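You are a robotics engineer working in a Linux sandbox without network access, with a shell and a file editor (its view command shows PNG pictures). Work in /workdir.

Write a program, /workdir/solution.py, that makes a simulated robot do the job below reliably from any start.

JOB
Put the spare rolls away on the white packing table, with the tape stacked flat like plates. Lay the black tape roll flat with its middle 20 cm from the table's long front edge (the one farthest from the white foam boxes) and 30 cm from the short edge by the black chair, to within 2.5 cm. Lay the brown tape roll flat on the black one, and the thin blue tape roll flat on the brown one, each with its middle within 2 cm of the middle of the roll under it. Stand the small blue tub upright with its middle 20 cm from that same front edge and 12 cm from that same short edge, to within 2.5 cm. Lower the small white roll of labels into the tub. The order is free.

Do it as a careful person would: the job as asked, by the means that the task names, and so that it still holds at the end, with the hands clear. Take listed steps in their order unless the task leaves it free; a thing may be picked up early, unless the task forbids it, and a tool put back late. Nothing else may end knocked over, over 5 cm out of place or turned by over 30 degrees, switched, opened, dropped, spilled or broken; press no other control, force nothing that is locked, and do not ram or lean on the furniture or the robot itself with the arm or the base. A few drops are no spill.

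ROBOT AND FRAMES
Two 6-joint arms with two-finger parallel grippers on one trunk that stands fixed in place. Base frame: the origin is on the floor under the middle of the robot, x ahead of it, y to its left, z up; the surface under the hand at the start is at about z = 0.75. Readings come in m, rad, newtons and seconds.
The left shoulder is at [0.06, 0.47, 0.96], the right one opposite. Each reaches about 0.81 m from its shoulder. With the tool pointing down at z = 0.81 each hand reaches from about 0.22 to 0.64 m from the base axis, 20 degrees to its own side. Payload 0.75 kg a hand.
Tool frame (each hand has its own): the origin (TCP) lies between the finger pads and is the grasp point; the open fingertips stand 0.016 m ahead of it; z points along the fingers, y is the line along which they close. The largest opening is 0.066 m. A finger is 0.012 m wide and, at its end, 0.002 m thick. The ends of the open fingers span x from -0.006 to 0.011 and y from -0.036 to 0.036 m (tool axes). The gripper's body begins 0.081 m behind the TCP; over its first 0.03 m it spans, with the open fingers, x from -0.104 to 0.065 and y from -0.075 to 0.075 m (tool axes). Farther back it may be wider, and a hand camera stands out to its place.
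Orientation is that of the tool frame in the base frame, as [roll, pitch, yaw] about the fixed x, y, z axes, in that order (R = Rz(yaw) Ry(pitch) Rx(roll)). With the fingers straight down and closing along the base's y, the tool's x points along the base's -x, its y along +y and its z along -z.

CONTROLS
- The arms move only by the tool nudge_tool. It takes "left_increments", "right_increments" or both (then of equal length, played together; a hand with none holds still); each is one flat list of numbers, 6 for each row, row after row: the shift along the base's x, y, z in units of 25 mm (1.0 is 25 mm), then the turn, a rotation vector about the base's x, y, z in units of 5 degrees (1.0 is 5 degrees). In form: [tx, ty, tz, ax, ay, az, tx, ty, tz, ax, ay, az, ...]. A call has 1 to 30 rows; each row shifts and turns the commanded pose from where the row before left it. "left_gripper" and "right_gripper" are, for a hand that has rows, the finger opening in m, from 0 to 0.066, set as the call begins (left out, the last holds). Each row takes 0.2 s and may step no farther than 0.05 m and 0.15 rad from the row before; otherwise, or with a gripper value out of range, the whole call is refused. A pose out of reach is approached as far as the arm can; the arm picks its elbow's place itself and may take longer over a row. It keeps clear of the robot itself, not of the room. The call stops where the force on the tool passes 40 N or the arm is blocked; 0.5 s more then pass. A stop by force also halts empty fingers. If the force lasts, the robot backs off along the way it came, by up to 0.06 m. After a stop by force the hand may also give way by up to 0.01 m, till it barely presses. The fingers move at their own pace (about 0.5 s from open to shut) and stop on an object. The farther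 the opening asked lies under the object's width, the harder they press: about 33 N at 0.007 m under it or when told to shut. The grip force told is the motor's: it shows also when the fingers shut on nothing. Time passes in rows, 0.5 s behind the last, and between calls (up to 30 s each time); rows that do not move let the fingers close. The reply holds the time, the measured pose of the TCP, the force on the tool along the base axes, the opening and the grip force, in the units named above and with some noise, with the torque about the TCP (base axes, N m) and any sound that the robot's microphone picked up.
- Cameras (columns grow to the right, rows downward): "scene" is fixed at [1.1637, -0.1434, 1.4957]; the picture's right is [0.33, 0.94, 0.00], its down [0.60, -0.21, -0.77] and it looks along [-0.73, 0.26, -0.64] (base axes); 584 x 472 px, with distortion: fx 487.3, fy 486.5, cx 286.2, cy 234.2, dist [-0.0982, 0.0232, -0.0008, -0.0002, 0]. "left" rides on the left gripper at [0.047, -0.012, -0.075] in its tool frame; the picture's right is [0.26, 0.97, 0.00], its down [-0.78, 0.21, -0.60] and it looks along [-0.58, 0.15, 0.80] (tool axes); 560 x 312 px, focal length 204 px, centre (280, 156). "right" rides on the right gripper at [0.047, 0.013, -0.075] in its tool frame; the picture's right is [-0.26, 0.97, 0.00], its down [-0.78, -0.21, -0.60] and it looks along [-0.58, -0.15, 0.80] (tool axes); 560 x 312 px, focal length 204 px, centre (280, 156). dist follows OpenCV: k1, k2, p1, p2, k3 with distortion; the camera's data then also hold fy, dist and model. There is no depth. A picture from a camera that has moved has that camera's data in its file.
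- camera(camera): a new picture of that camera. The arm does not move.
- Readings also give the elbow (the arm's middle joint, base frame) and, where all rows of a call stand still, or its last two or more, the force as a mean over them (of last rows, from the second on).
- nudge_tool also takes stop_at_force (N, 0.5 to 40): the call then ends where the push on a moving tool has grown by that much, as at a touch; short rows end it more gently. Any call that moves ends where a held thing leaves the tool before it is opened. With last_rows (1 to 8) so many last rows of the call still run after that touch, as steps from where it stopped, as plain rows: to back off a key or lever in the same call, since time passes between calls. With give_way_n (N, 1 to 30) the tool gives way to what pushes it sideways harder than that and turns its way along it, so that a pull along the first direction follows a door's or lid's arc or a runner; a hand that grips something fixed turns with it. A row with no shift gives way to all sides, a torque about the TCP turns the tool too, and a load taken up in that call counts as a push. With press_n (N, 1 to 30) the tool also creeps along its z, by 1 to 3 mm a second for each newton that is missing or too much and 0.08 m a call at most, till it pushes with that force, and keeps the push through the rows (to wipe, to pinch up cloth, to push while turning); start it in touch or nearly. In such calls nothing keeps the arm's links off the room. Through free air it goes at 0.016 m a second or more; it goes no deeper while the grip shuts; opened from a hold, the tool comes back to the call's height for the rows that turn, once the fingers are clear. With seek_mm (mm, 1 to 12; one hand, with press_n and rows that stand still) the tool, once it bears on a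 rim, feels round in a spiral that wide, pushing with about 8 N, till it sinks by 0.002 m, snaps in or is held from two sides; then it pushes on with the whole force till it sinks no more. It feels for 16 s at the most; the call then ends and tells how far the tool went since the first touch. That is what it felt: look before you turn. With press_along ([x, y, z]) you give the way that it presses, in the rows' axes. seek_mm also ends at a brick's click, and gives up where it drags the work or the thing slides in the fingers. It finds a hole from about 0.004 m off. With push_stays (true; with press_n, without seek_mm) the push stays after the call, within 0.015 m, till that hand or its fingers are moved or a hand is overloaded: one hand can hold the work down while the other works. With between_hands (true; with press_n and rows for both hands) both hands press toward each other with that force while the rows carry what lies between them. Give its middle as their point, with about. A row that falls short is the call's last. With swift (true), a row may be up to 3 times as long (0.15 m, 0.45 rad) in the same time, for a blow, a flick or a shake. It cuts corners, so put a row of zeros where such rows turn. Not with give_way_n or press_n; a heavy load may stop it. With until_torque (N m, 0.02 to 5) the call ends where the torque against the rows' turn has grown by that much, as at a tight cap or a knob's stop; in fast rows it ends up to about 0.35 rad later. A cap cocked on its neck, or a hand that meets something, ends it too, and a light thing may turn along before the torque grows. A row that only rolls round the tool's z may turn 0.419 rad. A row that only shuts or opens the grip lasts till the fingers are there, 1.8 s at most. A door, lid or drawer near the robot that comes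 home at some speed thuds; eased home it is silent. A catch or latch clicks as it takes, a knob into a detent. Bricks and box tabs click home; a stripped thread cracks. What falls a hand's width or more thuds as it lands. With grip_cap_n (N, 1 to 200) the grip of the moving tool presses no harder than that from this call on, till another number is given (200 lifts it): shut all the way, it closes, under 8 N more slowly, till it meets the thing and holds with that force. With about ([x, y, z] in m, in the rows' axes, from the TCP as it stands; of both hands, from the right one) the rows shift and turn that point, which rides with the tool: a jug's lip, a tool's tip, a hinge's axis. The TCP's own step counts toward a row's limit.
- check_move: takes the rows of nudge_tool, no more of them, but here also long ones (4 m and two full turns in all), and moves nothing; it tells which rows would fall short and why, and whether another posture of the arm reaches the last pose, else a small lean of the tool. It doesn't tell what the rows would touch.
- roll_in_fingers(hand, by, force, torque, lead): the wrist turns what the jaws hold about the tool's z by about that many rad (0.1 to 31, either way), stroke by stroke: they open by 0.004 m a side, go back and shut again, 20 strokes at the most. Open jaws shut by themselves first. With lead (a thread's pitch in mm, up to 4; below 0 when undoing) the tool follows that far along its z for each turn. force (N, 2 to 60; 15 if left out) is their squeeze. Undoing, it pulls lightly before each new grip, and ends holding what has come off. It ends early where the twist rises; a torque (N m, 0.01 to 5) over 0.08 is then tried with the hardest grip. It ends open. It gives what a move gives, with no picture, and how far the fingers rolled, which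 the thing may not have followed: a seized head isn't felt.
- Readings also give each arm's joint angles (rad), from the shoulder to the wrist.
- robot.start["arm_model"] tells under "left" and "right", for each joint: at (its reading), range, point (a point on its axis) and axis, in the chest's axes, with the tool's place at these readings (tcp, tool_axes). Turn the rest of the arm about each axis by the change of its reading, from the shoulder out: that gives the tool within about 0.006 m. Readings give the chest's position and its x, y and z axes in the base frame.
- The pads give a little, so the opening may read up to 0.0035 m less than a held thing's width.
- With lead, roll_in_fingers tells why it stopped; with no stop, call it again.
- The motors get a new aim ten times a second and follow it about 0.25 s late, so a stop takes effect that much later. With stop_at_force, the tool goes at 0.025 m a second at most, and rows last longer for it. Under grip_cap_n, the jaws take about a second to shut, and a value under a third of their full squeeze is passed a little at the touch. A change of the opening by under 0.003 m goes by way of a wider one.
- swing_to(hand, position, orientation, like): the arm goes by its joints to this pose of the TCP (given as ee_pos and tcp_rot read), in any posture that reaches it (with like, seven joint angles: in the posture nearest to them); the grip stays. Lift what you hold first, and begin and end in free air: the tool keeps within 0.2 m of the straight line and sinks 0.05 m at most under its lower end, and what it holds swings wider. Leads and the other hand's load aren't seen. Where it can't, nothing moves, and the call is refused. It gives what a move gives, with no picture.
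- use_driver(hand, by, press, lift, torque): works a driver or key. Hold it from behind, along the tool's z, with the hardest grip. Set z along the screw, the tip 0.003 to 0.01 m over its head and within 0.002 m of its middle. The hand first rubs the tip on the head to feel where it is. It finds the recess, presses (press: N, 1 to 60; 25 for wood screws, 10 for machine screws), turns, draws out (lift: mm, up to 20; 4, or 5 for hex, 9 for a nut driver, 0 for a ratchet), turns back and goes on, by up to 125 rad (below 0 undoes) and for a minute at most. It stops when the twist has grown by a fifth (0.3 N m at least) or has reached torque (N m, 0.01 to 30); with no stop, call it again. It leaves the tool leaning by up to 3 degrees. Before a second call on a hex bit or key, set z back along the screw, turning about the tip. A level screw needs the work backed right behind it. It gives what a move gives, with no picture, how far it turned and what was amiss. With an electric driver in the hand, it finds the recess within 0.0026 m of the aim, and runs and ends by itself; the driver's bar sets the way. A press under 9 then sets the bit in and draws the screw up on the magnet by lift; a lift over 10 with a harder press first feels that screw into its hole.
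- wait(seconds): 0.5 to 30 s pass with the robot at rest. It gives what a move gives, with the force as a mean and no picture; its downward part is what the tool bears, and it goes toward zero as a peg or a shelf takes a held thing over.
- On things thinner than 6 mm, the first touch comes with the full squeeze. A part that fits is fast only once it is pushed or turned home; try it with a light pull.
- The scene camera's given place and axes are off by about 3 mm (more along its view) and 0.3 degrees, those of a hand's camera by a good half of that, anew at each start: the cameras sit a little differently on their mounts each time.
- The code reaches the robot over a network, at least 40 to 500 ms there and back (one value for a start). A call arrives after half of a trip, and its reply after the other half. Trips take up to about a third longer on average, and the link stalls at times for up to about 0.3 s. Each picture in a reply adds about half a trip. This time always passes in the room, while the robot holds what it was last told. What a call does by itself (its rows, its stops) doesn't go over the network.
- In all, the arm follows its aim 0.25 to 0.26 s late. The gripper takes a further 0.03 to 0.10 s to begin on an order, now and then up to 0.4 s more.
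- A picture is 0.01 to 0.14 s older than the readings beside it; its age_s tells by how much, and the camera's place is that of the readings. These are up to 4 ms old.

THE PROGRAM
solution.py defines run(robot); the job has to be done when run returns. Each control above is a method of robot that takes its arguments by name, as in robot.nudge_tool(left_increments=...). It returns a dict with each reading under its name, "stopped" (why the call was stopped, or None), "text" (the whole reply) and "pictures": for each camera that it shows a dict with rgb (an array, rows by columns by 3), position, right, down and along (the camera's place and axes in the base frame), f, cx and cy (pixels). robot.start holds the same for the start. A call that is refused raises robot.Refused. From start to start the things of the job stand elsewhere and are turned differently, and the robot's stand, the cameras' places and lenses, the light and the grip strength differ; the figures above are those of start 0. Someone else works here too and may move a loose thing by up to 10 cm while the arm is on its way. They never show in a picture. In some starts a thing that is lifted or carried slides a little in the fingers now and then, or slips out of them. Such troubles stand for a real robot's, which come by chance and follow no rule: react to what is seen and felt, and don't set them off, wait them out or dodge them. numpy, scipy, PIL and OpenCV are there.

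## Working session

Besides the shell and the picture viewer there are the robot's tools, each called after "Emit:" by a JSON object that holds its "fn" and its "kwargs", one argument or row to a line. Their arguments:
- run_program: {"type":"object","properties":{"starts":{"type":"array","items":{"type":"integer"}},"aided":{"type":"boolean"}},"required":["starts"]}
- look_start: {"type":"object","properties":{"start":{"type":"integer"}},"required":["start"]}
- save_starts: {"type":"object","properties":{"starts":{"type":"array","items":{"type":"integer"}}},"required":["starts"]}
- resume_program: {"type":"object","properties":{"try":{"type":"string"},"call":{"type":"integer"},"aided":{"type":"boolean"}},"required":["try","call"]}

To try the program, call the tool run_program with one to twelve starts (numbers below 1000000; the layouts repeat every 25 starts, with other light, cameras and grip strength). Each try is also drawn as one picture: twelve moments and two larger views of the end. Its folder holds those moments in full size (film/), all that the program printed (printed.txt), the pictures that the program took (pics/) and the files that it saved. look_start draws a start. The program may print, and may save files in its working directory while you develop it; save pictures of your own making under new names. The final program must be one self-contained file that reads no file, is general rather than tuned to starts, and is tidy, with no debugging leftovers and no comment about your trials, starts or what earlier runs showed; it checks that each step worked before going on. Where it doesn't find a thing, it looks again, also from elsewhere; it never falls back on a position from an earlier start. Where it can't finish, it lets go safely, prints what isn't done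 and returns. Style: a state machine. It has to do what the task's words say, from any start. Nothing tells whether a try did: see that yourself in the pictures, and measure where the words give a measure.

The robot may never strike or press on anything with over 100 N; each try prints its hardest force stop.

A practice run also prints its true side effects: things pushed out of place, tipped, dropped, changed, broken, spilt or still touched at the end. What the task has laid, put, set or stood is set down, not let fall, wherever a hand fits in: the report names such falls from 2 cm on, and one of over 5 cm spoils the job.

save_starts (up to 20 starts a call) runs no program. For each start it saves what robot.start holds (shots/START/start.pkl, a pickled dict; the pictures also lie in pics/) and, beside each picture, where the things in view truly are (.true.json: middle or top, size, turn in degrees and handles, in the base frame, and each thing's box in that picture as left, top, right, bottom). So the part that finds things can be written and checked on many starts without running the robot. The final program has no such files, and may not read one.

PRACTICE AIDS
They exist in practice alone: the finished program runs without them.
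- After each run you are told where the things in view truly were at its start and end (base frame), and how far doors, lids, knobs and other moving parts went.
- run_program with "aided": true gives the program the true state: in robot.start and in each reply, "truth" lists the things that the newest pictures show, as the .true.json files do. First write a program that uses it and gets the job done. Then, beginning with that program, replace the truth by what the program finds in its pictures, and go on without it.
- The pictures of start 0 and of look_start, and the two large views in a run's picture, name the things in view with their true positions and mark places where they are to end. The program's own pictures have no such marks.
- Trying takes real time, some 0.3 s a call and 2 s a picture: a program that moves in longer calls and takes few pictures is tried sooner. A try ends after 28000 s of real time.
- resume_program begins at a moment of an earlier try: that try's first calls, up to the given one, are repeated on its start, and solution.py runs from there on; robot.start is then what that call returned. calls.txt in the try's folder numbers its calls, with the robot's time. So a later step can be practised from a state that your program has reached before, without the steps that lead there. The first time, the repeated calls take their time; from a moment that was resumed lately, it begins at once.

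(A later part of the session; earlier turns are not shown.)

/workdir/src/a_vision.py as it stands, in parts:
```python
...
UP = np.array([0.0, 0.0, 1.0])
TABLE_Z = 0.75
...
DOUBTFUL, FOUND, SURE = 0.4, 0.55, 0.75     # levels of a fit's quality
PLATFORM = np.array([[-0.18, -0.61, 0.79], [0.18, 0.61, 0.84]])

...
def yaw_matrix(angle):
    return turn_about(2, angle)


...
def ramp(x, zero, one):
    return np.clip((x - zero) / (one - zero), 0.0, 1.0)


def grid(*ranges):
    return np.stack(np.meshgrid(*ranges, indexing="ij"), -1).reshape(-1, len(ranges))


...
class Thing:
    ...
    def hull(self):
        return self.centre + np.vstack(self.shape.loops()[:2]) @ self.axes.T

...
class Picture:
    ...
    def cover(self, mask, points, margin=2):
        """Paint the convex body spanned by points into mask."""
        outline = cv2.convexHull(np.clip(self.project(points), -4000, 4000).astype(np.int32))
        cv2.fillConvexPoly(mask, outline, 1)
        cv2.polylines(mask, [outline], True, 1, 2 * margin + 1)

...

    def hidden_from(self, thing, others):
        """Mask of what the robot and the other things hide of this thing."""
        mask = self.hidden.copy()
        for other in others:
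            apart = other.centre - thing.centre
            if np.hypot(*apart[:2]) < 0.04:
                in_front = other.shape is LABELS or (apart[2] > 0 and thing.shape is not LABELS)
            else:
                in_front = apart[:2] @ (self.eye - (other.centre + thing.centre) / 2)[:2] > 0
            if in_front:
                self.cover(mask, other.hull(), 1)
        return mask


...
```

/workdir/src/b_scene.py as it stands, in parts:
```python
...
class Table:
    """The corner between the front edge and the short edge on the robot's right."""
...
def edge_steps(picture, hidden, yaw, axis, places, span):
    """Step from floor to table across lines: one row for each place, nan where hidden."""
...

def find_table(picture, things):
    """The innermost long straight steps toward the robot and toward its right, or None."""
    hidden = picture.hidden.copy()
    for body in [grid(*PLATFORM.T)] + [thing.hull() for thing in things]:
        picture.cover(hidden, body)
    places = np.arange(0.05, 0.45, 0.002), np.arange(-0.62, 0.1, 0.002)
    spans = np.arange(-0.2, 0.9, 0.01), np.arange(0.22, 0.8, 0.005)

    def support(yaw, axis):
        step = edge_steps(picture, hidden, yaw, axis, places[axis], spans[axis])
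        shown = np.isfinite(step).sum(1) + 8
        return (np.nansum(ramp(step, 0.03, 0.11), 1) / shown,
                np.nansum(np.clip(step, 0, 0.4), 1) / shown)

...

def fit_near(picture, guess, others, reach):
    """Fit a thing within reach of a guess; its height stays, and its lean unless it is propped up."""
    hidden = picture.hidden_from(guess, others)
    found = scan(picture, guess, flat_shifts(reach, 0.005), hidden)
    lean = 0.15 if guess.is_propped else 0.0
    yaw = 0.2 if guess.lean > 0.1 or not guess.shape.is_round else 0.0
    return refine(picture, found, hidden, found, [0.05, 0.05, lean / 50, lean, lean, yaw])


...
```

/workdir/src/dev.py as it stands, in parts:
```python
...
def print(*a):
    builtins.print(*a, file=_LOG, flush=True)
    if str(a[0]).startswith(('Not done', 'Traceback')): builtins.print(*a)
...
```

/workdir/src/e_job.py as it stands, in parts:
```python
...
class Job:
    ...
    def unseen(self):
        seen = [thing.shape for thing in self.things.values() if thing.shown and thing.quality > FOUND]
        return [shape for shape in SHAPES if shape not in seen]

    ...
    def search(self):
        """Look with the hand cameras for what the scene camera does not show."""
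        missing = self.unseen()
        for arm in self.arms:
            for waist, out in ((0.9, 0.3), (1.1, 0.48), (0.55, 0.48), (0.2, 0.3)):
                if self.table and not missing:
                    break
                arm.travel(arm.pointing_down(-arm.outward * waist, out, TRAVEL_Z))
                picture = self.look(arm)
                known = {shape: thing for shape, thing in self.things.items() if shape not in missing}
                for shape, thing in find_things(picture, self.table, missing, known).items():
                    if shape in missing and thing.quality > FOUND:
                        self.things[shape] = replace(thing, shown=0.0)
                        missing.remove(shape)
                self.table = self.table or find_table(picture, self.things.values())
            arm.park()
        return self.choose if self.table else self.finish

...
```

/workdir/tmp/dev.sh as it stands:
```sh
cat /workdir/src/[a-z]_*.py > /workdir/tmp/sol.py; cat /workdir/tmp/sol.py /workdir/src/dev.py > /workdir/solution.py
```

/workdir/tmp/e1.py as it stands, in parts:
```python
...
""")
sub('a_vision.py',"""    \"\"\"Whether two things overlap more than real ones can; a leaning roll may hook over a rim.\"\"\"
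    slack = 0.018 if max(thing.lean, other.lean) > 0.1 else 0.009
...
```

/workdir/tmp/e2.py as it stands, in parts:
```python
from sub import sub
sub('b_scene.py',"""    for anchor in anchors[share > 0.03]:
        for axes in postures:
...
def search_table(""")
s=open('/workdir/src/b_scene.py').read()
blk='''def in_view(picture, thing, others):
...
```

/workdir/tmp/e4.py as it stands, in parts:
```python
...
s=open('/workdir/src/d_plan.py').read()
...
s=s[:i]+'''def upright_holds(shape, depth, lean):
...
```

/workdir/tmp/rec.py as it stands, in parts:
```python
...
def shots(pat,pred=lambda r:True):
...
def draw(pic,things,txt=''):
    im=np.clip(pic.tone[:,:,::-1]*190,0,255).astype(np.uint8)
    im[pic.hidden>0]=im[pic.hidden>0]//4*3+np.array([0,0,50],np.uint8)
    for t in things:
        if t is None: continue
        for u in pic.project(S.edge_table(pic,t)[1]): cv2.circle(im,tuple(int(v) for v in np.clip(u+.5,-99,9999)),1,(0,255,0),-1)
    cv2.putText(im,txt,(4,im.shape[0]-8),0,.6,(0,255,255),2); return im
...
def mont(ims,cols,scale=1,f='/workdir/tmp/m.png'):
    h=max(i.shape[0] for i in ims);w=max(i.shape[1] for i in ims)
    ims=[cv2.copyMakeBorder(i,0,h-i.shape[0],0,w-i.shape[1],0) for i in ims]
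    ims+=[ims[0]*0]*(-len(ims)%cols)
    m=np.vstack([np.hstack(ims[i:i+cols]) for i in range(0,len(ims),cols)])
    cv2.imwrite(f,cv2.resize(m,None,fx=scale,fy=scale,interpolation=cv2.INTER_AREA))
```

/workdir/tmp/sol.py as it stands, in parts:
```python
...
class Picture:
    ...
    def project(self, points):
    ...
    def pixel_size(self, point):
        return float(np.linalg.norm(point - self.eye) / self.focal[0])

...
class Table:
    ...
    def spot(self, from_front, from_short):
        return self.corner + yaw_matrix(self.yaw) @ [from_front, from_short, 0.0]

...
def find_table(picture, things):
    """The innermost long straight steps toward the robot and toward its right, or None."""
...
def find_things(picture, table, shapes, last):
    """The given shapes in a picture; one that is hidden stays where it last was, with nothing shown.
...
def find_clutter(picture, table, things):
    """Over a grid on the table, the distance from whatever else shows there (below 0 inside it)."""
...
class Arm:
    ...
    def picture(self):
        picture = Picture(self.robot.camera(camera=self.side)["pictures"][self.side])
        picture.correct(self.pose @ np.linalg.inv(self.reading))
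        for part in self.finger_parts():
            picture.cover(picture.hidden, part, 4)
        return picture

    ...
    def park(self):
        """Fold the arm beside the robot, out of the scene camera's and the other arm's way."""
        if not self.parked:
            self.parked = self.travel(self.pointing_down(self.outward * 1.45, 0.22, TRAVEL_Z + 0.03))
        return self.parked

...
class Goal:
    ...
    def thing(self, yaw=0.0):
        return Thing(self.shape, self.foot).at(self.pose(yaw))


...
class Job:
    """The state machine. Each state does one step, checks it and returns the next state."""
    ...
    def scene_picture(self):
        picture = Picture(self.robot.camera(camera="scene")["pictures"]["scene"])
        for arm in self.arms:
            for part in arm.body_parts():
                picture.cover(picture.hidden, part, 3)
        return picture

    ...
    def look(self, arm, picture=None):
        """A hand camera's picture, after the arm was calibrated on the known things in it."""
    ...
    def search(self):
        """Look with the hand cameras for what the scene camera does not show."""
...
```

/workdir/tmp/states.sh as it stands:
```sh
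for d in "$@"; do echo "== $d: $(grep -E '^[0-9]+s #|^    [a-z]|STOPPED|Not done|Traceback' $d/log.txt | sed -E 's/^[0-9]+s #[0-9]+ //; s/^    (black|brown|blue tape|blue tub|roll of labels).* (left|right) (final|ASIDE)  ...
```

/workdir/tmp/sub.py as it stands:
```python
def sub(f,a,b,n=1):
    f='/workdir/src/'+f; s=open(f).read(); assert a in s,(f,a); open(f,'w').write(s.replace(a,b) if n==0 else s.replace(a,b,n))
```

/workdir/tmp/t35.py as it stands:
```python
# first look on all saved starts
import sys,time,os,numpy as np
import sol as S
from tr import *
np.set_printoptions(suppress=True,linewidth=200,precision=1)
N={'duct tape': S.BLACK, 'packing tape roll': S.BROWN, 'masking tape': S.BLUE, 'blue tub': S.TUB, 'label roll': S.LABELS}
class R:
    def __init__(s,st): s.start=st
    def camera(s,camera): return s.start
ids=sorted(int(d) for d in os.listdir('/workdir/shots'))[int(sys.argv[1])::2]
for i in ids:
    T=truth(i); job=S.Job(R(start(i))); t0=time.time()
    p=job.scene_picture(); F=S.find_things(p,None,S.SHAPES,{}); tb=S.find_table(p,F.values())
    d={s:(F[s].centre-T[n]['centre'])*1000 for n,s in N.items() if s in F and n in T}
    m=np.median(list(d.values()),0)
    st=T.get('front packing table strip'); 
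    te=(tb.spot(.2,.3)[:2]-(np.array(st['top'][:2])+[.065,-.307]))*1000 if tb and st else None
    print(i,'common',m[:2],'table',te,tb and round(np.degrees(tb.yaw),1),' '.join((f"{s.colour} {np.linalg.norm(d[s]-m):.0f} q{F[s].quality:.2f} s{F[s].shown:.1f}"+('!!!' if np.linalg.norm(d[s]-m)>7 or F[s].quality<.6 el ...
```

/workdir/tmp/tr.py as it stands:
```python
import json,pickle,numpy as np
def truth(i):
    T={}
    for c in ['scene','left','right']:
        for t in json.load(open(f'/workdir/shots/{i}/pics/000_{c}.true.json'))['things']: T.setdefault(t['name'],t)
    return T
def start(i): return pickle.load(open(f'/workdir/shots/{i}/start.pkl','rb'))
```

Emit:
{"fn": "run_program", "kwargs": {
  "starts": [53,69,90],
  "aided": true
}}

```text
start 53: the program ran to its end; ended at 277 s after 181 calls; force stops 0; side effects: none; picture: runs/017_start53/film.png
truly, at the start (base frame, m): duct tape middle [0.325, 0.25, 0.774], turned -90.0 degrees; front packing table strip top [0.315, 0.397, 0.75], turned -90.0 degrees; packing tape roll middle [0.291, -0.066, 0.774], turned 162.0 degrees; masking tape middle [0.534, 0.18, 0.762], turned 9.0 degrees; blue tub middle [0.501, 0.026, 0.794], turned -90.0 degrees; label roll middle [0.272, 0.102, 0.787], turned 130.0 degrees; marker pen middle [0.335, 0.55, 0.759], turned -90.0 degrees
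truly, at the end (base frame, m): duct tape middle [0.388, 0.083, 0.774], turned -106.0 degrees; front packing table strip top [0.315, 0.397, 0.75], turned -90.0 degrees; packing tape roll middle [0.39, 0.082, 0.822], turned 175.0 degrees; masking tape middle [0.393, 0.083, 0.858], turned -19.0 degrees; blue tub middle [0.39, -0.094, 0.794], turned -69.0 degrees; label roll middle [0.391, -0.093, 0.791], turned 121.0 degrees; kitchen scale tare button middle [0.155, -0.964, 0.839], slid to -0.0 (shut 0.0, open 0.002); crossed-out label middle [-0.009, -0.97, 0.821], turned -90.0 degrees; shipping label middle [-0.063, -0.97, 0.821], turned -90.0 degrees; label backing sheet middle [-0.09, -0.97, 0.82], turned -90.0 degrees; marker pen middle [0.335, 0.55, 0.759], turned -90.0 degrees; shipping label middle [-0.117, -0.97, 0.821], turned -90.0 degrees; left grey cupboard door middle [0.073, -0.877, 0.65], turned to 0.0 degrees (shut 0.0, open 108.0); kitchen scale middle [0.21, -1.05, 0.829], turned 180.0 degrees; shipping label middle [-0.171, -0.97, 0.821], turned -90.0 degrees
truly, parts that move: left grey cupboard door turns from 0 (shut) to 108 (open) degrees: 0 at the start, 0 to 0 on the way, 0 at the end; kitchen scale tare button slides from 0 (shut) to 2 (open) mm: -0 at the start, -0 to -0 on the way, -0 at the end

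start 69: the program ran to its end; ended at 253 s after 157 calls; force stops 0; side effects: none; picture: runs/017_start69/film.png
truly, at the start (base frame, m): duct tape middle [0.279, 0.118, 0.774], turned 85.0 degrees; front packing table strip top [0.315, 0.297, 0.75], turned -90.0 degrees; packing tape roll middle [0.283, -0.145, 0.774], turned 0.0 degrees; masking tape middle [0.543, 0.061, 0.762], turned -125.0 degrees; blue tub middle [0.618, -0.125, 0.794], turned -90.0 degrees; label roll middle [0.27, -0.02, 0.787], turned -82.0 degrees; blue tray top [0.618, -0.125, 0.754], turned -90.0 degrees
truly, at the end (base frame, m): duct tape middle [0.382, -0.019, 0.774], turned 98.0 degrees; front packing table strip top [0.315, 0.297, 0.75], turned -90.0 degrees; packing tape roll middle [0.381, -0.019, 0.822], turned 1.0 degrees; masking tape middle [0.384, -0.02, 0.858], turned -144.0 degrees; blue tub middle [0.38, -0.198, 0.794], turned -41.0 degrees; label roll middle [0.381, -0.197, 0.791], turned -62.0 degrees; blue tray top [0.38, -0.198, 0.754], turned -41.0 degrees; kitchen scale tare button middle [0.155, -1.064, 0.839], slid to -0.0 (shut 0.0, open 0.002); marker pen middle [0.328, 0.45, 0.759], turned -90.0 degrees; crossed-out label middle [-0.009, -1.07, 0.821], turned -90.0 degrees
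truly, parts that move: kitchen scale tare button slides from 0 (shut) to 2 (open) mm: -0 at the start, -0 to -0 on the way, -0 at the end

start 90: the program ran to its end; ended at 285 s after 156 calls; force stops 0; side effects: none; picture: runs/017_start90/film.png
truly, at the start (base frame, m): duct tape middle [0.309, 0.232, 0.774], turned -178.0 degrees; front packing table strip top [0.315, 0.347, 0.75], turned -90.0 degrees; packing tape roll middle [0.269, -0.104, 0.774], turned 76.0 degrees; masking tape middle [0.539, 0.144, 0.762], turned 141.0 degrees; blue tub middle [0.525, -0.18, 0.794], turned -90.0 degrees; label roll middle [0.279, 0.079, 0.787], turned 101.0 degrees
truly, at the end (base frame, m): duct tape middle [0.391, 0.037, 0.774], turned 170.0 degrees; front packing table strip top [0.315, 0.347, 0.75], turned -90.0 degrees; packing tape roll middle [0.394, 0.035, 0.822], turned 84.0 degrees; masking tape middle [0.396, 0.032, 0.858], turned 106.0 degrees; blue tub middle [0.39, -0.14, 0.794], turned -50.0 degrees; label roll middle [0.393, -0.137, 0.791], turned 112.0 degrees; kitchen scale tare button middle [0.155, -1.014, 0.839], slid to -0.0 (shut 0.0, open 0.002); crossed-out label middle [-0.009, -1.02, 0.821], turned -90.0 degrees; marker pen middle [0.332, 0.5, 0.759], turned -90.0 degrees; shipping label middle [-0.063, -1.02, 0.821], turned -90.0 degrees; label backing sheet middle [-0.09, -1.02, 0.82], turned -90.0 degrees; shipping label middle [-0.117, -1.02, 0.821], turned -90.0 degrees; left grey cupboard door middle [0.073, -0.927, 0.65], turned to 0.0 degrees (shut 0.0, open 108.0)
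truly, parts that move: left grey cupboard door turns from 0 (shut) to 108 (open) degrees: 0 at the start, 0 to 0 on the way, 0 at the end; kitchen scale tare button slides from 0 (shut) to 2 (open) mm: -0 at the start, -0 to -0 on the way, -0 at the end
```

```bash
cd /workdir; sh tmp/states.sh runs/017_*; for s in 53 69 90; do echo == $s; awk '/choose/{exit} {print}' runs/017_start$s/log.txt | cut -c1-200 | grep -v 'go#'; done; cd tmp; cat > t37.py <<'E'
from rec import *
import sys
ims=[]
for r,job in shots(sys.argv[1],lambda r:r['table'] is None):
    if r['cam']=='scene': p=job.scene_picture()
    else:
        a=job.arms[r['cam']=='right']; a.sightings=[]; p=job.look(a)
    things=job.things.values() if job.things else S.find_things(p,None,S.SHAPES,{}).values()
    tb=S.find_table(p,things); print(r['run'],r['n'],r['cam'],tb and (tb.corner*1000,np.degrees(tb.yaw)))
    im=draw(p,things,f"{r['run']} {r['n']}")
    if tb:
        for d in ([1,0],[0,1]):
            for k in np.arange(0,.9,.02): cv2.circle(im,tuple(int(v) for v in np.clip(p.project(tb.spot(d[0]*k,d[1]*k)),-99,999)),1,(0,0,255),-1)
    ims.append(im)
mont(ims,3)
E
python t37.py '017_*'
```

```text
== runs/017_start53: survey search choose [black left final 0.03 t0] OK [brown left final 0.08 t10] approach descend grip lift carry STOP#56(the held thing left ) lost withdraw [brown left final 0.10 t10] OK [blue tub left final 1.02 t11] OK [roll of labels right final 0.79 t20] OK [blue tape left final 0.01 t0] OK choose finish 
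== runs/017_start69: survey search choose [black left final 0.09 t0] OK [brown right final 0.01 t0] OK [blue tub right final 1.06 t20] OK [roll of labels right final 0.11 t0] OK [blue tape left final 0.35 t20] OK choose finish 
== runs/017_start90: survey search choose [black left final 0.02 t0] OK [brown left final 0.27 t10] OK [blue tub right final 0.06 t4] OK [roll of labels right final 0.57 t10] OK [blue tape left final 0.11 t0] OK choose finish 
== 53
0s #0 survey
     find#5 black q0.92 s1.00 l0 [-0.5  4.7 -0. ] tl0 | brown q0.88 s1.00 l0 [-0.8  5.5 -0. ] tl0 | blue q0.94 s1.00 l0 [-1.5  4.7  0.5] tl0 | navy q0.95 s1.00 l0 [-1.7  4.9 -0. ] tl0 | paper q0.95 s1
     find#6 black q0.92 s1.00 l0 [-0.5  4.7 -0. ] tl0 | brown q0.88 s1.00 l0 [-0.8  5.5 -0. ] tl0 | blue q0.94 s1.00 l0 [-1.5  4.7  0.5] tl0 | navy q0.95 s1.00 l0 [-1.7  4.9 -0. ] tl0 | paper q0.95 s1
12s #6 search
     calib ['black 0.82 12', 'paper 0.90 12'] [ 0.3 -0.3  0.3 -0.3  0.9 -1. ] [3.4 1.7]
     find#9  []
== 69
0s #0 survey
     find#5 black q0.81 s1.00 l0 [-2.9  0.2 -0. ] tl0 | brown q0.91 s1.00 l0 [-3.9  1.7 -0. ] tl0 | blue q0.94 s1.00 l0 [-5.  -0.2  0.5] tl0 | navy q0.82 s1.00 l0 [-4.9  0.5 -0. ] tl0 | paper q0.88 s1
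     find#6 black q0.81 s1.00 l0 [-2.9  0.2 -0. ] tl0 | brown q0.90 s1.00 l0 [-4.   1.7 -0. ] tl0 | blue q0.94 s1.00 l0 [-5.  -0.2  0.5] tl0 | navy q0.82 s1.00 l0 [-4.9  0.5 -0. ] tl0 | paper q0.88 s1
13s #6 search
     calib ['black 0.81 14'] [ 0.1  0.2 -0.1 -0.5  1.5 -0.2] [-0.3  4.5]
     find#9  []
== 90
0s #0 survey
     find#5 black q0.89 s1.00 l0 [-6.   1.2 -0. ] tl0 | brown q0.87 s1.00 l0 [-4.5  2.1 -0. ] tl0 | blue q0.94 s1.00 l0 [-6.3  2.8  0.5] tl0 | navy q0.85 s1.00 l0 [-3.8  3.7 -0. ] tl0 | paper q0.92 s1
     find#6 black q0.89 s1.00 l0 [-6.   1.2 -0. ] tl0 | brown q0.88 s1.00 l0 [-4.4  2.1 -0. ] tl0 | blue q0.94 s1.00 l0 [-6.3  2.8  0.5] tl0 | navy q0.85 s1.00 l0 [-4.   3.6 -0. ] tl0 | paper q0.93 s1
13s #6 search
     calib ['black 0.92 8', 'paper 0.94 14'] [-0.2 -0.1  0.2  0.1  0.3  1.6] [-3.8  3.3]
     find#9  []
017_start53 5 scene None
017_start53 6 scene None
017_start53 9 left (array([ 187.4, -210.4,  750. ]), np.float64(0.37500000000000006))
017_start69 5 scene None
017_start69 6 scene None
017_start69 9 left (array([ 168.5, -312.7,  750. ]), np.float64(-1.75))
017_start90 5 scene None
017_start90 6 scene None
017_start90 9 left (array([ 183.7, -262.4,  750. ]), np.float64(0.37500000000000006))
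```

View /workdir/tmp/m.png

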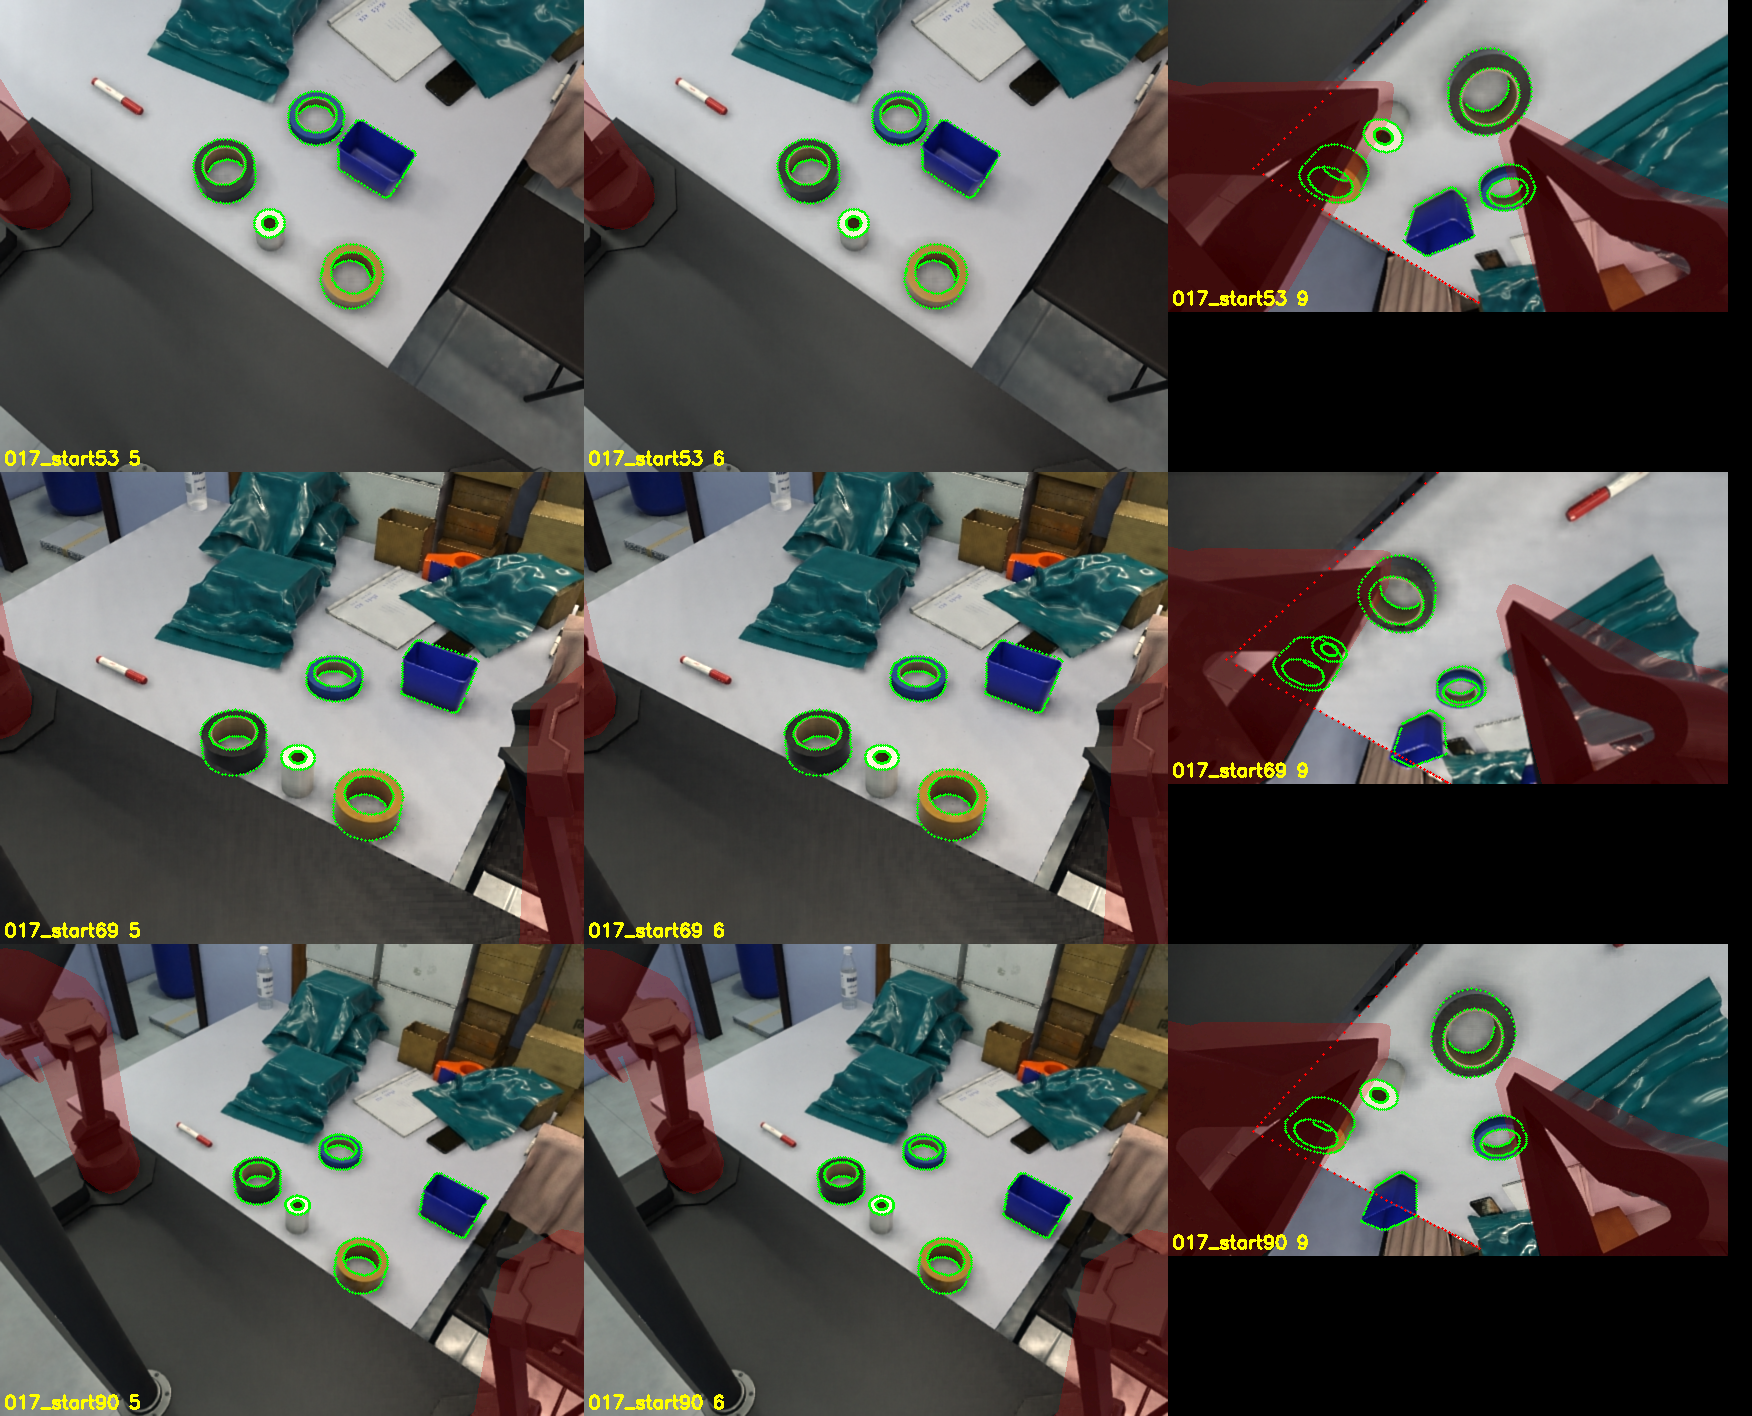

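```bash
cd /workdir/tmp; cat > t38.py <<'E'
import sys,cv2
from rec import *
from tr import *
class R:
    def __init__(s,st): s.start=st
    def camera(s,camera): return s.start
for i in (53,69,70,90,19,10):
    job=S.Job(R(start(i))); p=job.scene_picture()
    xs=np.arange(.15,.21,.001); out=[]
    for y in (-.05,.0,.2,.3,.35):
        px=p.project(np.c_[xs,0*xs+y,0*xs+.84]); l=S.map_coordinates(p.light,[px[:,1],px[:,0]],order=1)
        out.append(xs[np.argmax(np.gradient(l))]*1000)
    print(i,np.array(out),'mm/px %.1f'%(p.pixel_size(np.array([.18,.1,.84]))*1000))
E
python t38.py
```

```text
53 [176. 176. 176. 176. 176.] mm/px 1.7
69 [170. 171. 172. 172. 172.] mm/px 1.6
70 [169. 169. 169. 169. 169.] mm/px 1.6
90 [170. 170. 168. 168. 168.] mm/px 2.1
19 [176. 177. 176. 177. 177.] mm/px 3.3
10 [178. 183. 182. 182. 182.] mm/px 3.5
```

Emit:
{"fn": "save_starts", "kwargs": {
  "starts": [120,121,122,123,124,125,126,127,128,129,130,131,132,133,134,135,136,137,138,139]
}}

```text
shots/120: start.pkl, pics/000_scene.true.json, pics/000_right.true.json, pics/000_left.true.json
shots/121: start.pkl, pics/000_scene.true.json, pics/000_right.true.json, pics/000_left.true.json
shots/122: start.pkl, pics/000_scene.true.json, pics/000_right.true.json, pics/000_left.true.json
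shots/123: start.pkl, pics/000_scene.true.json, pics/000_right.true.json, pics/000_left.true.json
shots/124: start.pkl, pics/000_scene.true.json, pics/000_right.true.json, pics/000_left.true.json
shots/125: start.pkl, pics/000_scene.true.json, pics/000_right.true.json, pics/000_left.true.json
shots/126: start.pkl, pics/000_scene.true.json, pics/000_right.true.json, pics/000_left.true.json
shots/127: start.pkl, pics/000_scene.true.json, pics/000_right.true.json, pics/000_left.true.json
shots/128: start.pkl, pics/000_scene.true.json, pics/000_right.true.json, pics/000_left.true.json
shots/129: start.pkl, pics/000_scene.true.json, pics/000_right.true.json, pics/000_left.true.json
shots/130: start.pkl, pics/000_scene.true.json, pics/000_right.true.json, pics/000_left.true.json
shots/131: start.pkl, pics/000_scene.true.json, pics/000_right.true.json, pics/000_left.true.json
shots/132: start.pkl, pics/000_scene.true.json, pics/000_right.true.json, pics/000_left.true.json
shots/133: start.pkl, pics/000_scene.true.json, pics/000_right.true.json, pics/000_left.true.json
shots/134: start.pkl, pics/000_scene.true.json, pics/000_right.true.json, pics/000_left.true.json
shots/135: start.pkl, pics/000_scene.true.json, pics/000_right.true.json, pics/000_left.true.json
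shots/136: start.pkl, pics/000_scene.true.json, pics/000_right.true.json, pics/000_left.true.json
shots/137: start.pkl, pics/000_scene.true.json, pics/000_right.true.json, pics/000_left.true.json
shots/138: start.pkl, pics/000_scene.true.json, pics/000_right.true.json, pics/000_left.true.json
shots/139: start.pkl, pics/000_scene.true.json, pics/000_right.true.json, pics/000_left.true.json
```

Emit:
{"fn": "save_starts", "kwargs": {
  "starts": [140,141,142,143,144,145,146,147,148,149,150,151,152,153,154,155,156,157,158,159]
}}

```text
shots/140: start.pkl, pics/000_scene.true.json, pics/000_right.true.json, pics/000_left.true.json
shots/141: start.pkl, pics/000_scene.true.json, pics/000_right.true.json, pics/000_left.true.json
shots/142: start.pkl, pics/000_scene.true.json, pics/000_right.true.json, pics/000_left.true.json
shots/143: start.pkl, pics/000_scene.true.json, pics/000_right.true.json, pics/000_left.true.json
shots/144: start.pkl, pics/000_scene.true.json, pics/000_right.true.json, pics/000_left.true.json
shots/145: start.pkl, pics/000_scene.true.json, pics/000_right.true.json, pics/000_left.true.json
shots/146: start.pkl, pics/000_scene.true.json, pics/000_right.true.json, pics/000_left.true.json
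shots/147: start.pkl, pics/000_scene.true.json, pics/000_right.true.json, pics/000_left.true.json
shots/148: start.pkl, pics/000_scene.true.json, pics/000_right.true.json, pics/000_left.true.json
shots/149: start.pkl, pics/000_scene.true.json, pics/000_right.true.json, pics/000_left.true.json
shots/150: start.pkl, pics/000_scene.true.json, pics/000_right.true.json, pics/000_left.true.json
shots/151: start.pkl, pics/000_scene.true.json, pics/000_right.true.json, pics/000_left.true.json
shots/152: start.pkl, pics/000_scene.true.json, pics/000_right.true.json, pics/000_left.true.json
shots/153: start.pkl, pics/000_scene.true.json, pics/000_right.true.json, pics/000_left.true.json
shots/154: start.pkl, pics/000_scene.true.json, pics/000_right.true.json, pics/000_left.true.json
shots/155: start.pkl, pics/000_scene.true.json, pics/000_right.true.json, pics/000_left.true.json
shots/156: start.pkl, pics/000_scene.true.json, pics/000_right.true.json, pics/000_left.true.json
shots/157: start.pkl, pics/000_scene.true.json, pics/000_right.true.json, pics/000_left.true.json
shots/158: start.pkl, pics/000_scene.true.json, pics/000_right.true.json, pics/000_left.true.json
shots/159: start.pkl, pics/000_scene.true.json, pics/000_right.true.json, pics/000_left.true.json
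```

Emit:
{"fn": "save_starts", "kwargs": {
  "starts": [160,161,162,163,164,165,166,167,168,169,170,171,172,173,174,175,176,177,178,179]
}}

```text
shots/160: start.pkl, pics/000_scene.true.json, pics/000_right.true.json, pics/000_left.true.json
shots/161: start.pkl, pics/000_scene.true.json, pics/000_right.true.json, pics/000_left.true.json
shots/162: start.pkl, pics/000_scene.true.json, pics/000_right.true.json, pics/000_left.true.json
shots/163: start.pkl, pics/000_scene.true.json, pics/000_right.true.json, pics/000_left.true.json
shots/164: start.pkl, pics/000_scene.true.json, pics/000_right.true.json, pics/000_left.true.json
shots/165: start.pkl, pics/000_scene.true.json, pics/000_right.true.json, pics/000_left.true.json
shots/166: start.pkl, pics/000_scene.true.json, pics/000_right.true.json, pics/000_left.true.json
shots/167: start.pkl, pics/000_scene.true.json, pics/000_right.true.json, pics/000_left.true.json
shots/168: start.pkl, pics/000_scene.true.json, pics/000_right.true.json, pics/000_left.true.json
shots/169: start.pkl, pics/000_scene.true.json, pics/000_right.true.json, pics/000_left.true.json
shots/170: start.pkl, pics/000_scene.true.json, pics/000_right.true.json, pics/000_left.true.json
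shots/171: start.pkl, pics/000_scene.true.json, pics/000_right.true.json, pics/000_left.true.json
shots/172: start.pkl, pics/000_scene.true.json, pics/000_right.true.json, pics/000_left.true.json
shots/173: start.pkl, pics/000_scene.true.json, pics/000_right.true.json, pics/000_left.true.json
shots/174: start.pkl, pics/000_scene.true.json, pics/000_right.true.json, pics/000_left.true.json
shots/175: start.pkl, pics/000_scene.true.json, pics/000_right.true.json, pics/000_left.true.json
shots/176: start.pkl, pics/000_scene.true.json, pics/000_right.true.json, pics/000_left.true.json
shots/177: start.pkl, pics/000_scene.true.json, pics/000_right.true.json, pics/000_left.true.json
shots/178: start.pkl, pics/000_scene.true.json, pics/000_right.true.json, pics/000_left.true.json
shots/179: start.pkl, pics/000_scene.true.json, pics/000_right.true.json, pics/000_left.true.json
```

Emit:
{"fn": "save_starts", "kwargs": {
  "starts": [180,181,182,183,184,185,186,187,188,189,190,191,192,193,194,195,196,197,198,199]
}}

```text
shots/180: start.pkl, pics/000_scene.true.json, pics/000_right.true.json, pics/000_left.true.json
shots/181: start.pkl, pics/000_scene.true.json, pics/000_right.true.json, pics/000_left.true.json
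shots/182: start.pkl, pics/000_scene.true.json, pics/000_right.true.json, pics/000_left.true.json
shots/183: start.pkl, pics/000_scene.true.json, pics/000_right.true.json, pics/000_left.true.json
shots/184: start.pkl, pics/000_scene.true.json, pics/000_right.true.json, pics/000_left.true.json
shots/185: start.pkl, pics/000_scene.true.json, pics/000_right.true.json, pics/000_left.true.json
shots/186: start.pkl, pics/000_scene.true.json, pics/000_right.true.json, pics/000_left.true.json
shots/187: start.pkl, pics/000_scene.true.json, pics/000_right.true.json, pics/000_left.true.json
shots/188: start.pkl, pics/000_scene.true.json, pics/000_right.true.json, pics/000_left.true.json
shots/189: start.pkl, pics/000_scene.true.json, pics/000_right.true.json, pics/000_left.true.json
shots/190: start.pkl, pics/000_scene.true.json, pics/000_right.true.json, pics/000_left.true.json
shots/191: start.pkl, pics/000_scene.true.json, pics/000_right.true.json, pics/000_left.true.json
shots/192: start.pkl, pics/000_scene.true.json, pics/000_right.true.json, pics/000_left.true.json
shots/193: start.pkl, pics/000_scene.true.json, pics/000_right.true.json, pics/000_left.true.json
shots/194: start.pkl, pics/000_scene.true.json, pics/000_right.true.json, pics/000_left.true.json
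shots/195: start.pkl, pics/000_scene.true.json, pics/000_right.true.json, pics/000_left.true.json
shots/196: start.pkl, pics/000_scene.true.json, pics/000_right.true.json, pics/000_left.true.json
shots/197: start.pkl, pics/000_scene.true.json, pics/000_right.true.json, pics/000_left.true.json
shots/198: start.pkl, pics/000_scene.true.json, pics/000_right.true.json, pics/000_left.true.json
shots/199: start.pkl, pics/000_scene.true.json, pics/000_right.true.json, pics/000_left.true.json
```

```bash
cd /workdir/tmp; cat > e3.py <<'E'
from sub import sub
s=open('/workdir/src/b_scene.py').read()
a=s.index('def find_table('); b=s.index('def fit_near(')
new='''def find_table(pictures, things):
    """The innermost long straight steps toward the robot and toward its right, or None.

    Each of the two edges is taken from the first of the pictures that shows it.
    """
    places = np.arange(0.05, 0.45, 0.002), np.arange(-0.62, 0.1, 0.002)
    spans = np.arange(-0.2, 0.9, 0.01), np.arange(0.22, 0.8, 0.005)
    yaws = np.radians(np.arange(-10, 10.1, 1.0))
    masks = [picture.off_table(things) for picture in pictures]

    @cache
    def support(view, axis, yaw):
        """For each place, the share of the line on which a step shows, and its mean height."""
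        step = edge_steps(pictures[view], masks[view], yaw, axis, places[axis], spans[axis])
        shown = np.isfinite(step).sum(1) + 8
        return np.nansum([ramp(step, 0.03, 0.11), np.clip(step, 0, 0.4)], 2) / shown

    def shows(view, axis):
        return any(support(view, axis, yaw)[0].max() > EDGE_SHARE for yaw in yaws)

    views = [next((view for view in range(len(pictures)) if shows(view, axis)), None) for axis in (0, 1)]
    if None in views:
        return None

    def sharpness(yaw):
        return sum(np.prod(support(view, axis, yaw), 0).max() for axis, view in enumerate(views))

    yaw = max(max(yaws, key=sharpness) + np.radians(np.arange(-0.75, 0.8, 0.125)), key=sharpness)
    corner = []
    for axis, view in enumerate(views):
        share, strength = support(view, axis, yaw)
        if share.max() < EDGE_SHARE:
            return None
        inner_end = places[axis][share > 0.75 * share.max()][-1]
        near = np.flatnonzero(abs(places[axis] - inner_end + 0.002) < 0.013)
        weight = np.maximum(strength[near] - 0.7 * strength[near].max(), 0)
        corner.append(weight @ places[axis][near] / weight.sum())
    return Table(yaw_matrix(yaw) @ [*corner, TABLE_Z], float(yaw))


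'''
open('/workdir/src/b_scene.py','w').write(s[:a]+new+s[b:])
sub('b_scene.py',"""    hidden = picture.hidden.copy()
    for body in [grid(*PLATFORM.T)] + [thing.hull() for thing in things]:
        picture.cover(hidden, body, 5)
    xs, ys""","""    hidden = picture.off_table(things, 5)
    xs, ys""")
sub('a_vision.py',"""    def hidden_from(self""","""    def off_table(self, things, margin=2):
        \"\"\"Mask of what the robot, its platform and the things hide of the table.\"\"\"
        mask = self.hidden.copy()
        platform = grid(*PLATFORM.T)
        for body in [np.vstack([platform, platform + 0.02 * UP])] + [thing.hull() for thing in things]:
            self.cover(mask, body, margin)
        return mask

    def hidden_from(self""")
sub('a_vision.py',"""PLATFORM =""","""EDGE_SHARE = 0.4        # of a line in view, along which the table's edge must show
PLATFORM =""")
E
python e3.py; grep -n "find_table" ../src/*.py
```

```text
../src/b_scene.py:38:def find_table(pictures, things):
../src/e_job.py:234:            self.table = self.table or find_table(picture, self.things.values())
../src/e_job.py:255:                self.table = self.table or find_table(picture, self.things.values())
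../src/scen.py:29:_find_table = find_table
../src/scen.py:30:def find_table(*a):
../src/scen.py:31:    t = _find_table(*a); sc = _sc()
```

```bash
cd /workdir/tmp; cat > e4.py <<'E'
from sub import sub
sub('e_job.py',"find_table(picture, self.things.values())\n            if self.table:","find_table([picture], self.things.values())\n            if self.table:")
sub('e_job.py',"        missing = self.unseen()\n","        scene, missing = self.scene_picture(), self.unseen()\n")
sub('e_job.py',"""find_table(picture, self.things.values())
            arm.park()
        return self.choose if self.table else self.finish
""","""find_table([scene, picture], self.things.values())
            arm.park()
        if not self.table:
            return self.finish
        self.clutter = find_clutter(scene, self.table, self.things.values())
        return self.choose
""")
E
python e4.py; sh dev.sh
sed -i 's/S.find_table(p,F.values())/S.find_table([p],F.values())/' t35.py
cat > t37.py <<'E'
from rec import *
import sys
for r,job in shots(sys.argv[1],lambda r:r['table'] is None):
    if r['cam']=='scene': sc=job.scene_picture(); continue
    a=job.arms[r['cam']=='right']; a.sightings=[]; p=job.look(a)
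    tb=S.find_table([sc,p],job.things.values()); print(r['run'],r['n'],r['cam'],tb and (tb.spot(.2,.3)*1000,tb.spot(.2,.12)*1000,np.degrees(tb.yaw)))
E
python t37.py '017_*'
python t35.py 0 > a.txt & python t35.py 1 > b.txt; wait; sort -n a.txt b.txt > c.txt; python - <<'E'
import re,numpy as np
E=[]
for l in open('c.txt'):
    m=re.match(r'(\d+) common \[(.*?)\] table (?:\[(.*?)\]|None)',l)
    c=np.array(m[2].split(),float); t=np.array(m[3].split(),float) if m[3] else None
    if t is not None: E.append(t-c)
    if t is None or '!!!' in l or 'MISS' in l or np.linalg.norm(t-c-[6,0])>7: print(l.strip().replace(' s1.0',''))
E=np.array(E); print(len(E),E.mean(0),E.std(0),E.min(0),E.max(0))
E
```

```text
017_start53 9 left (array([385.6,  96.1, 750. ]), array([386.4, -83.9, 750. ]), np.float64(0.25))
017_start69 9 left (array([381.9,  -7.1, 750. ]), array([ 380. , -187.1,  750. ]), np.float64(-0.625))
017_start90 9 left (array([381.7,  43.3, 750. ]), array([ 382.9, -136.7,  750. ]), np.float64(0.37500000000000006))
9 common [1.4 0.6] table [1.3 7.6] -0.4 black 1 q0.94 brown 1 q0.92 s0.9 blue 2 q0.90 navy 10 q0.92 s0.8!!! paper 1 q0.85 4s
49 common [-10.3   7.9] table [ 2.1 12.9] 0.4 black 1 q0.95 brown 0 q0.91 s0.9 blue 2 q0.87 navy 2 q0.85 paper 2 q0.84 4s
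52 common [ 1.8 -4.4] table [ 5.9 -2.2] -0.1 black 0 q0.86 brown 571 q0.51!!! blue 1 q0.88 navy 3 q0.97 paper 0 q0.96 22s
53 common [-0.8  4.7] table None None black 0 q0.93 brown 1 q0.90 blue 1 q0.94 navy 1 q0.94 s0.5 paper 1 q0.92 3s
69 common [-4.   0.7] table None None black 1 q0.80 brown 1 q0.91 blue 2 q0.94 navy 0 q0.83 s0.9 paper 0 q0.86 2s
70 common [-4.6  3.2] table None None black 0 q0.77 brown 0 q0.88 blue 1 q0.94 navy 0 q0.92 paper 1 q0.88 3s
80 common [-5.  12.8] table [ 3.1 19.6] 0.0 black 1 q0.88 brown 2 q0.73 s0.9 blue 1 q0.84 navy 2 q0.95 paper 1 q0.93 4s
81 common [-11.9  10.8] table [-0.2 16.7] 0.5 black 1 q0.93 brown 1 q0.85 s0.9 blue 3 q0.87 navy 1 q0.89 paper 1 q0.92 5s
83 common [-1.3 -1.2] table [ 7. -1.] 0.1 black 0 q0.79 brown 0 q0.91 s0.7 blue 1 q0.88 navy 0 q0.90 paper 558 q0.46!!! 9s
90 common [-5.4  2.1] table None None black 1 q0.90 brown 1 q0.87 blue 1 q0.94 navy 4 q0.89 s0.5 paper 1 q0.90 2s
127 common [11.5 17.6] table [18.1 23.2] -0.1 black 0 q0.80 brown 3 q0.88 s0.9 blue 5 q0.68 navy 8 q0.89!!! paper 4 q0.67 5s
128 common [-1.  -5.8] table None None black 1 q0.94 brown 0 q0.72 s0.8 blue 1 q0.93 navy MISSING paper 0 q0.89 5s
141 common [-0.6 -2. ] table [ 4.2 -1. ] -0.1 black 0 q0.90 brown 58 q0.48 s0.4!!! blue 1 q0.87 navy 1 q0.76 paper 1 q0.87 s0.5 16s
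146 common [-3.4 -0.3] table [10.1  1. ] 0.8 black 0 q0.87 brown 1 q0.71 s0.7 blue 1 q0.88 navy 3 q0.97 s0.9 paper 1 q0.90 3s
147 common [-5.7 18.3] table [ 1.6 25.2] -0.1 black 1 q0.96 brown 2 q0.93 s0.9 blue 1 q0.90 navy 4 q0.87 paper 2 q0.85 4s
189 common [-3.8 17.2] table [ 4.9 29.2] 0.0 black 1 q0.89 brown 7 q0.83 s0.9 blue 2 q0.91 navy 3 q0.87 paper 4 q0.86 4s
168 [6.725      0.75238095] [1.66410816 2.24454239] [-0.1 -4.8] [13.5 12. ]
```

```bash
cd /workdir/tmp; python t36.py 128 141 189 127 9 146
```

```text
(no output)
```

View /workdir/tmp/m.png

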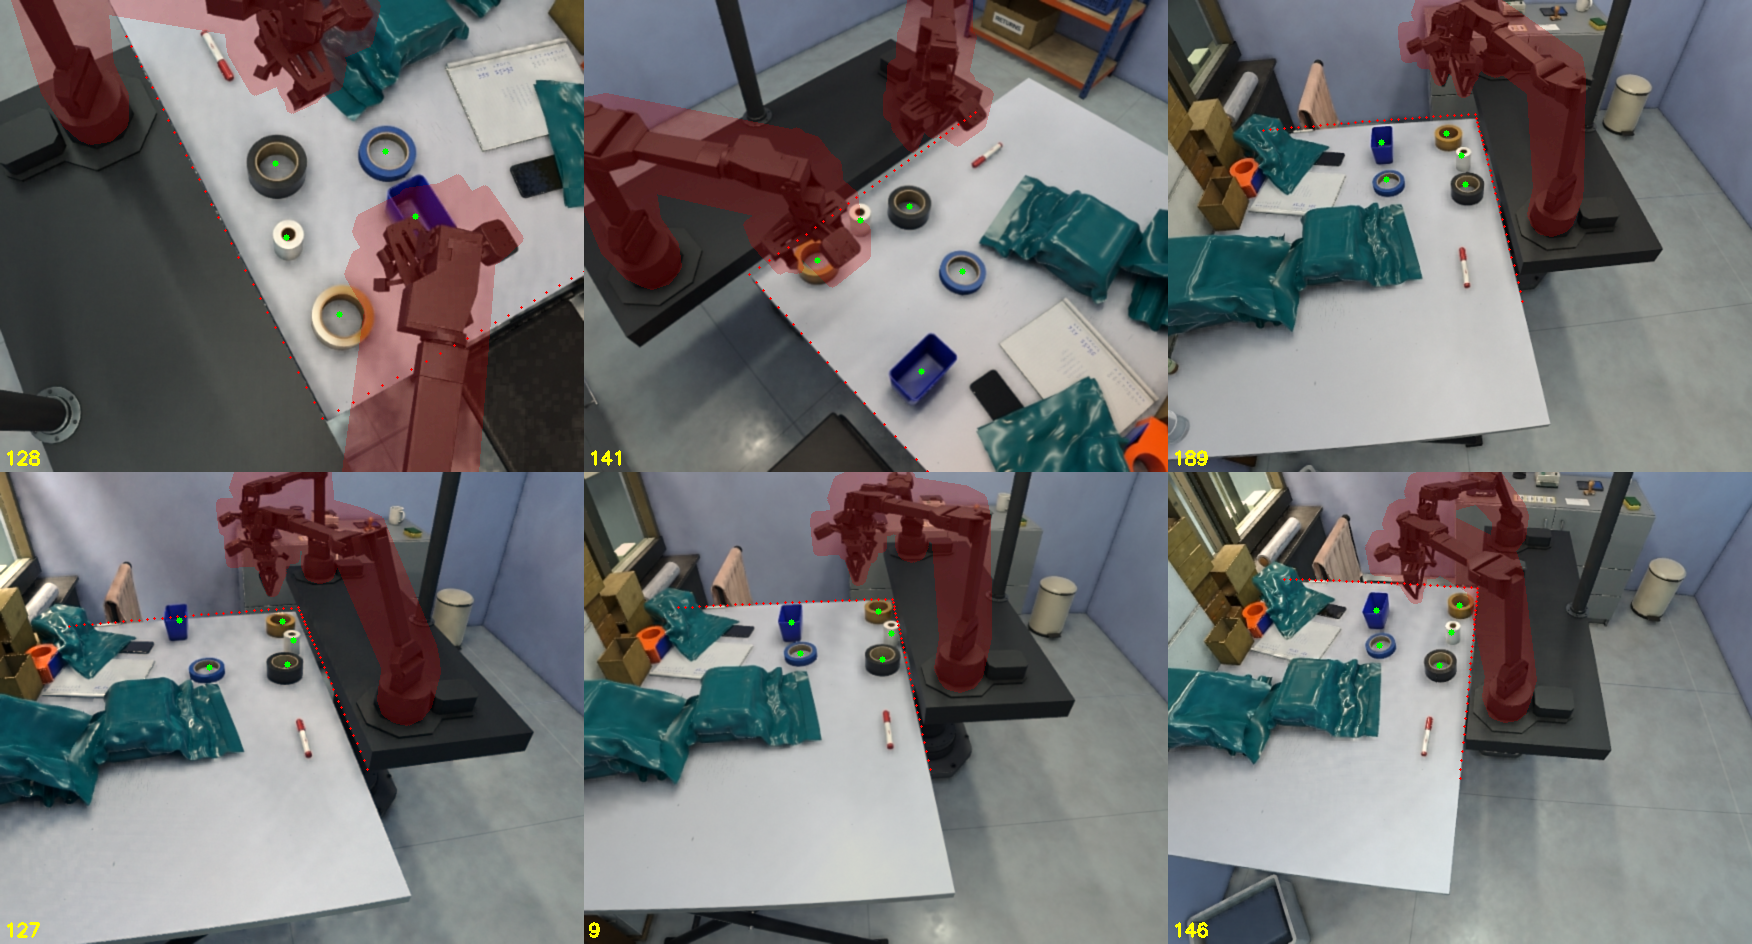

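```bash
cd /workdir
cat tmp/t28.py; sh tmp/dev.sh
```

```text
from rec import *
import json
rows=[]
for f in sorted(glob.glob('/workdir/runs/0[01][089]_start*/shots.pkl')):
    D=pickle.load(open(f,'rb')); r=D['shots'][-1]; st=D['start']['truth']
    s=[t for t in st if 'strip' in t['name']]
    if not s: print(f,'no strip',[t['name'] for t in st]); continue
    top=np.array(s[0].get('top') or s[0]['centre']); cor=top[:2]+[-.135,-.607]
    tr={k:np.array(v['centre']) for k,v in r['truth'].items()}
    th={t[0]:t[1] for t in r['things']}
    err=np.median([th[k][:2]-tr[k][:2] for k in th],0)
    b=tr[S.BLACK.name][:2]-cor-[.2,.3]; t=tr[S.TUB.name][:2]-cor-[.2,.12]
    tb=S.Table(*r['table']); g=tb.spot(.2,.3)[:2]-err-cor-[.2,.3]; g2=tb.spot(.2,.12)[:2]-err-cor-[.2,.12]
    rows.append(np.r_[g,g2,b,t,(tr[S.BROWN.name]-tr[S.BLACK.name])[:2],(tr[S.BLUE.name]-tr[S.BROWN.name])[:2]]*1000); print(f[14:26],rows[-1].round(0))
print(np.mean(rows,0),np.std(rows,0))
```

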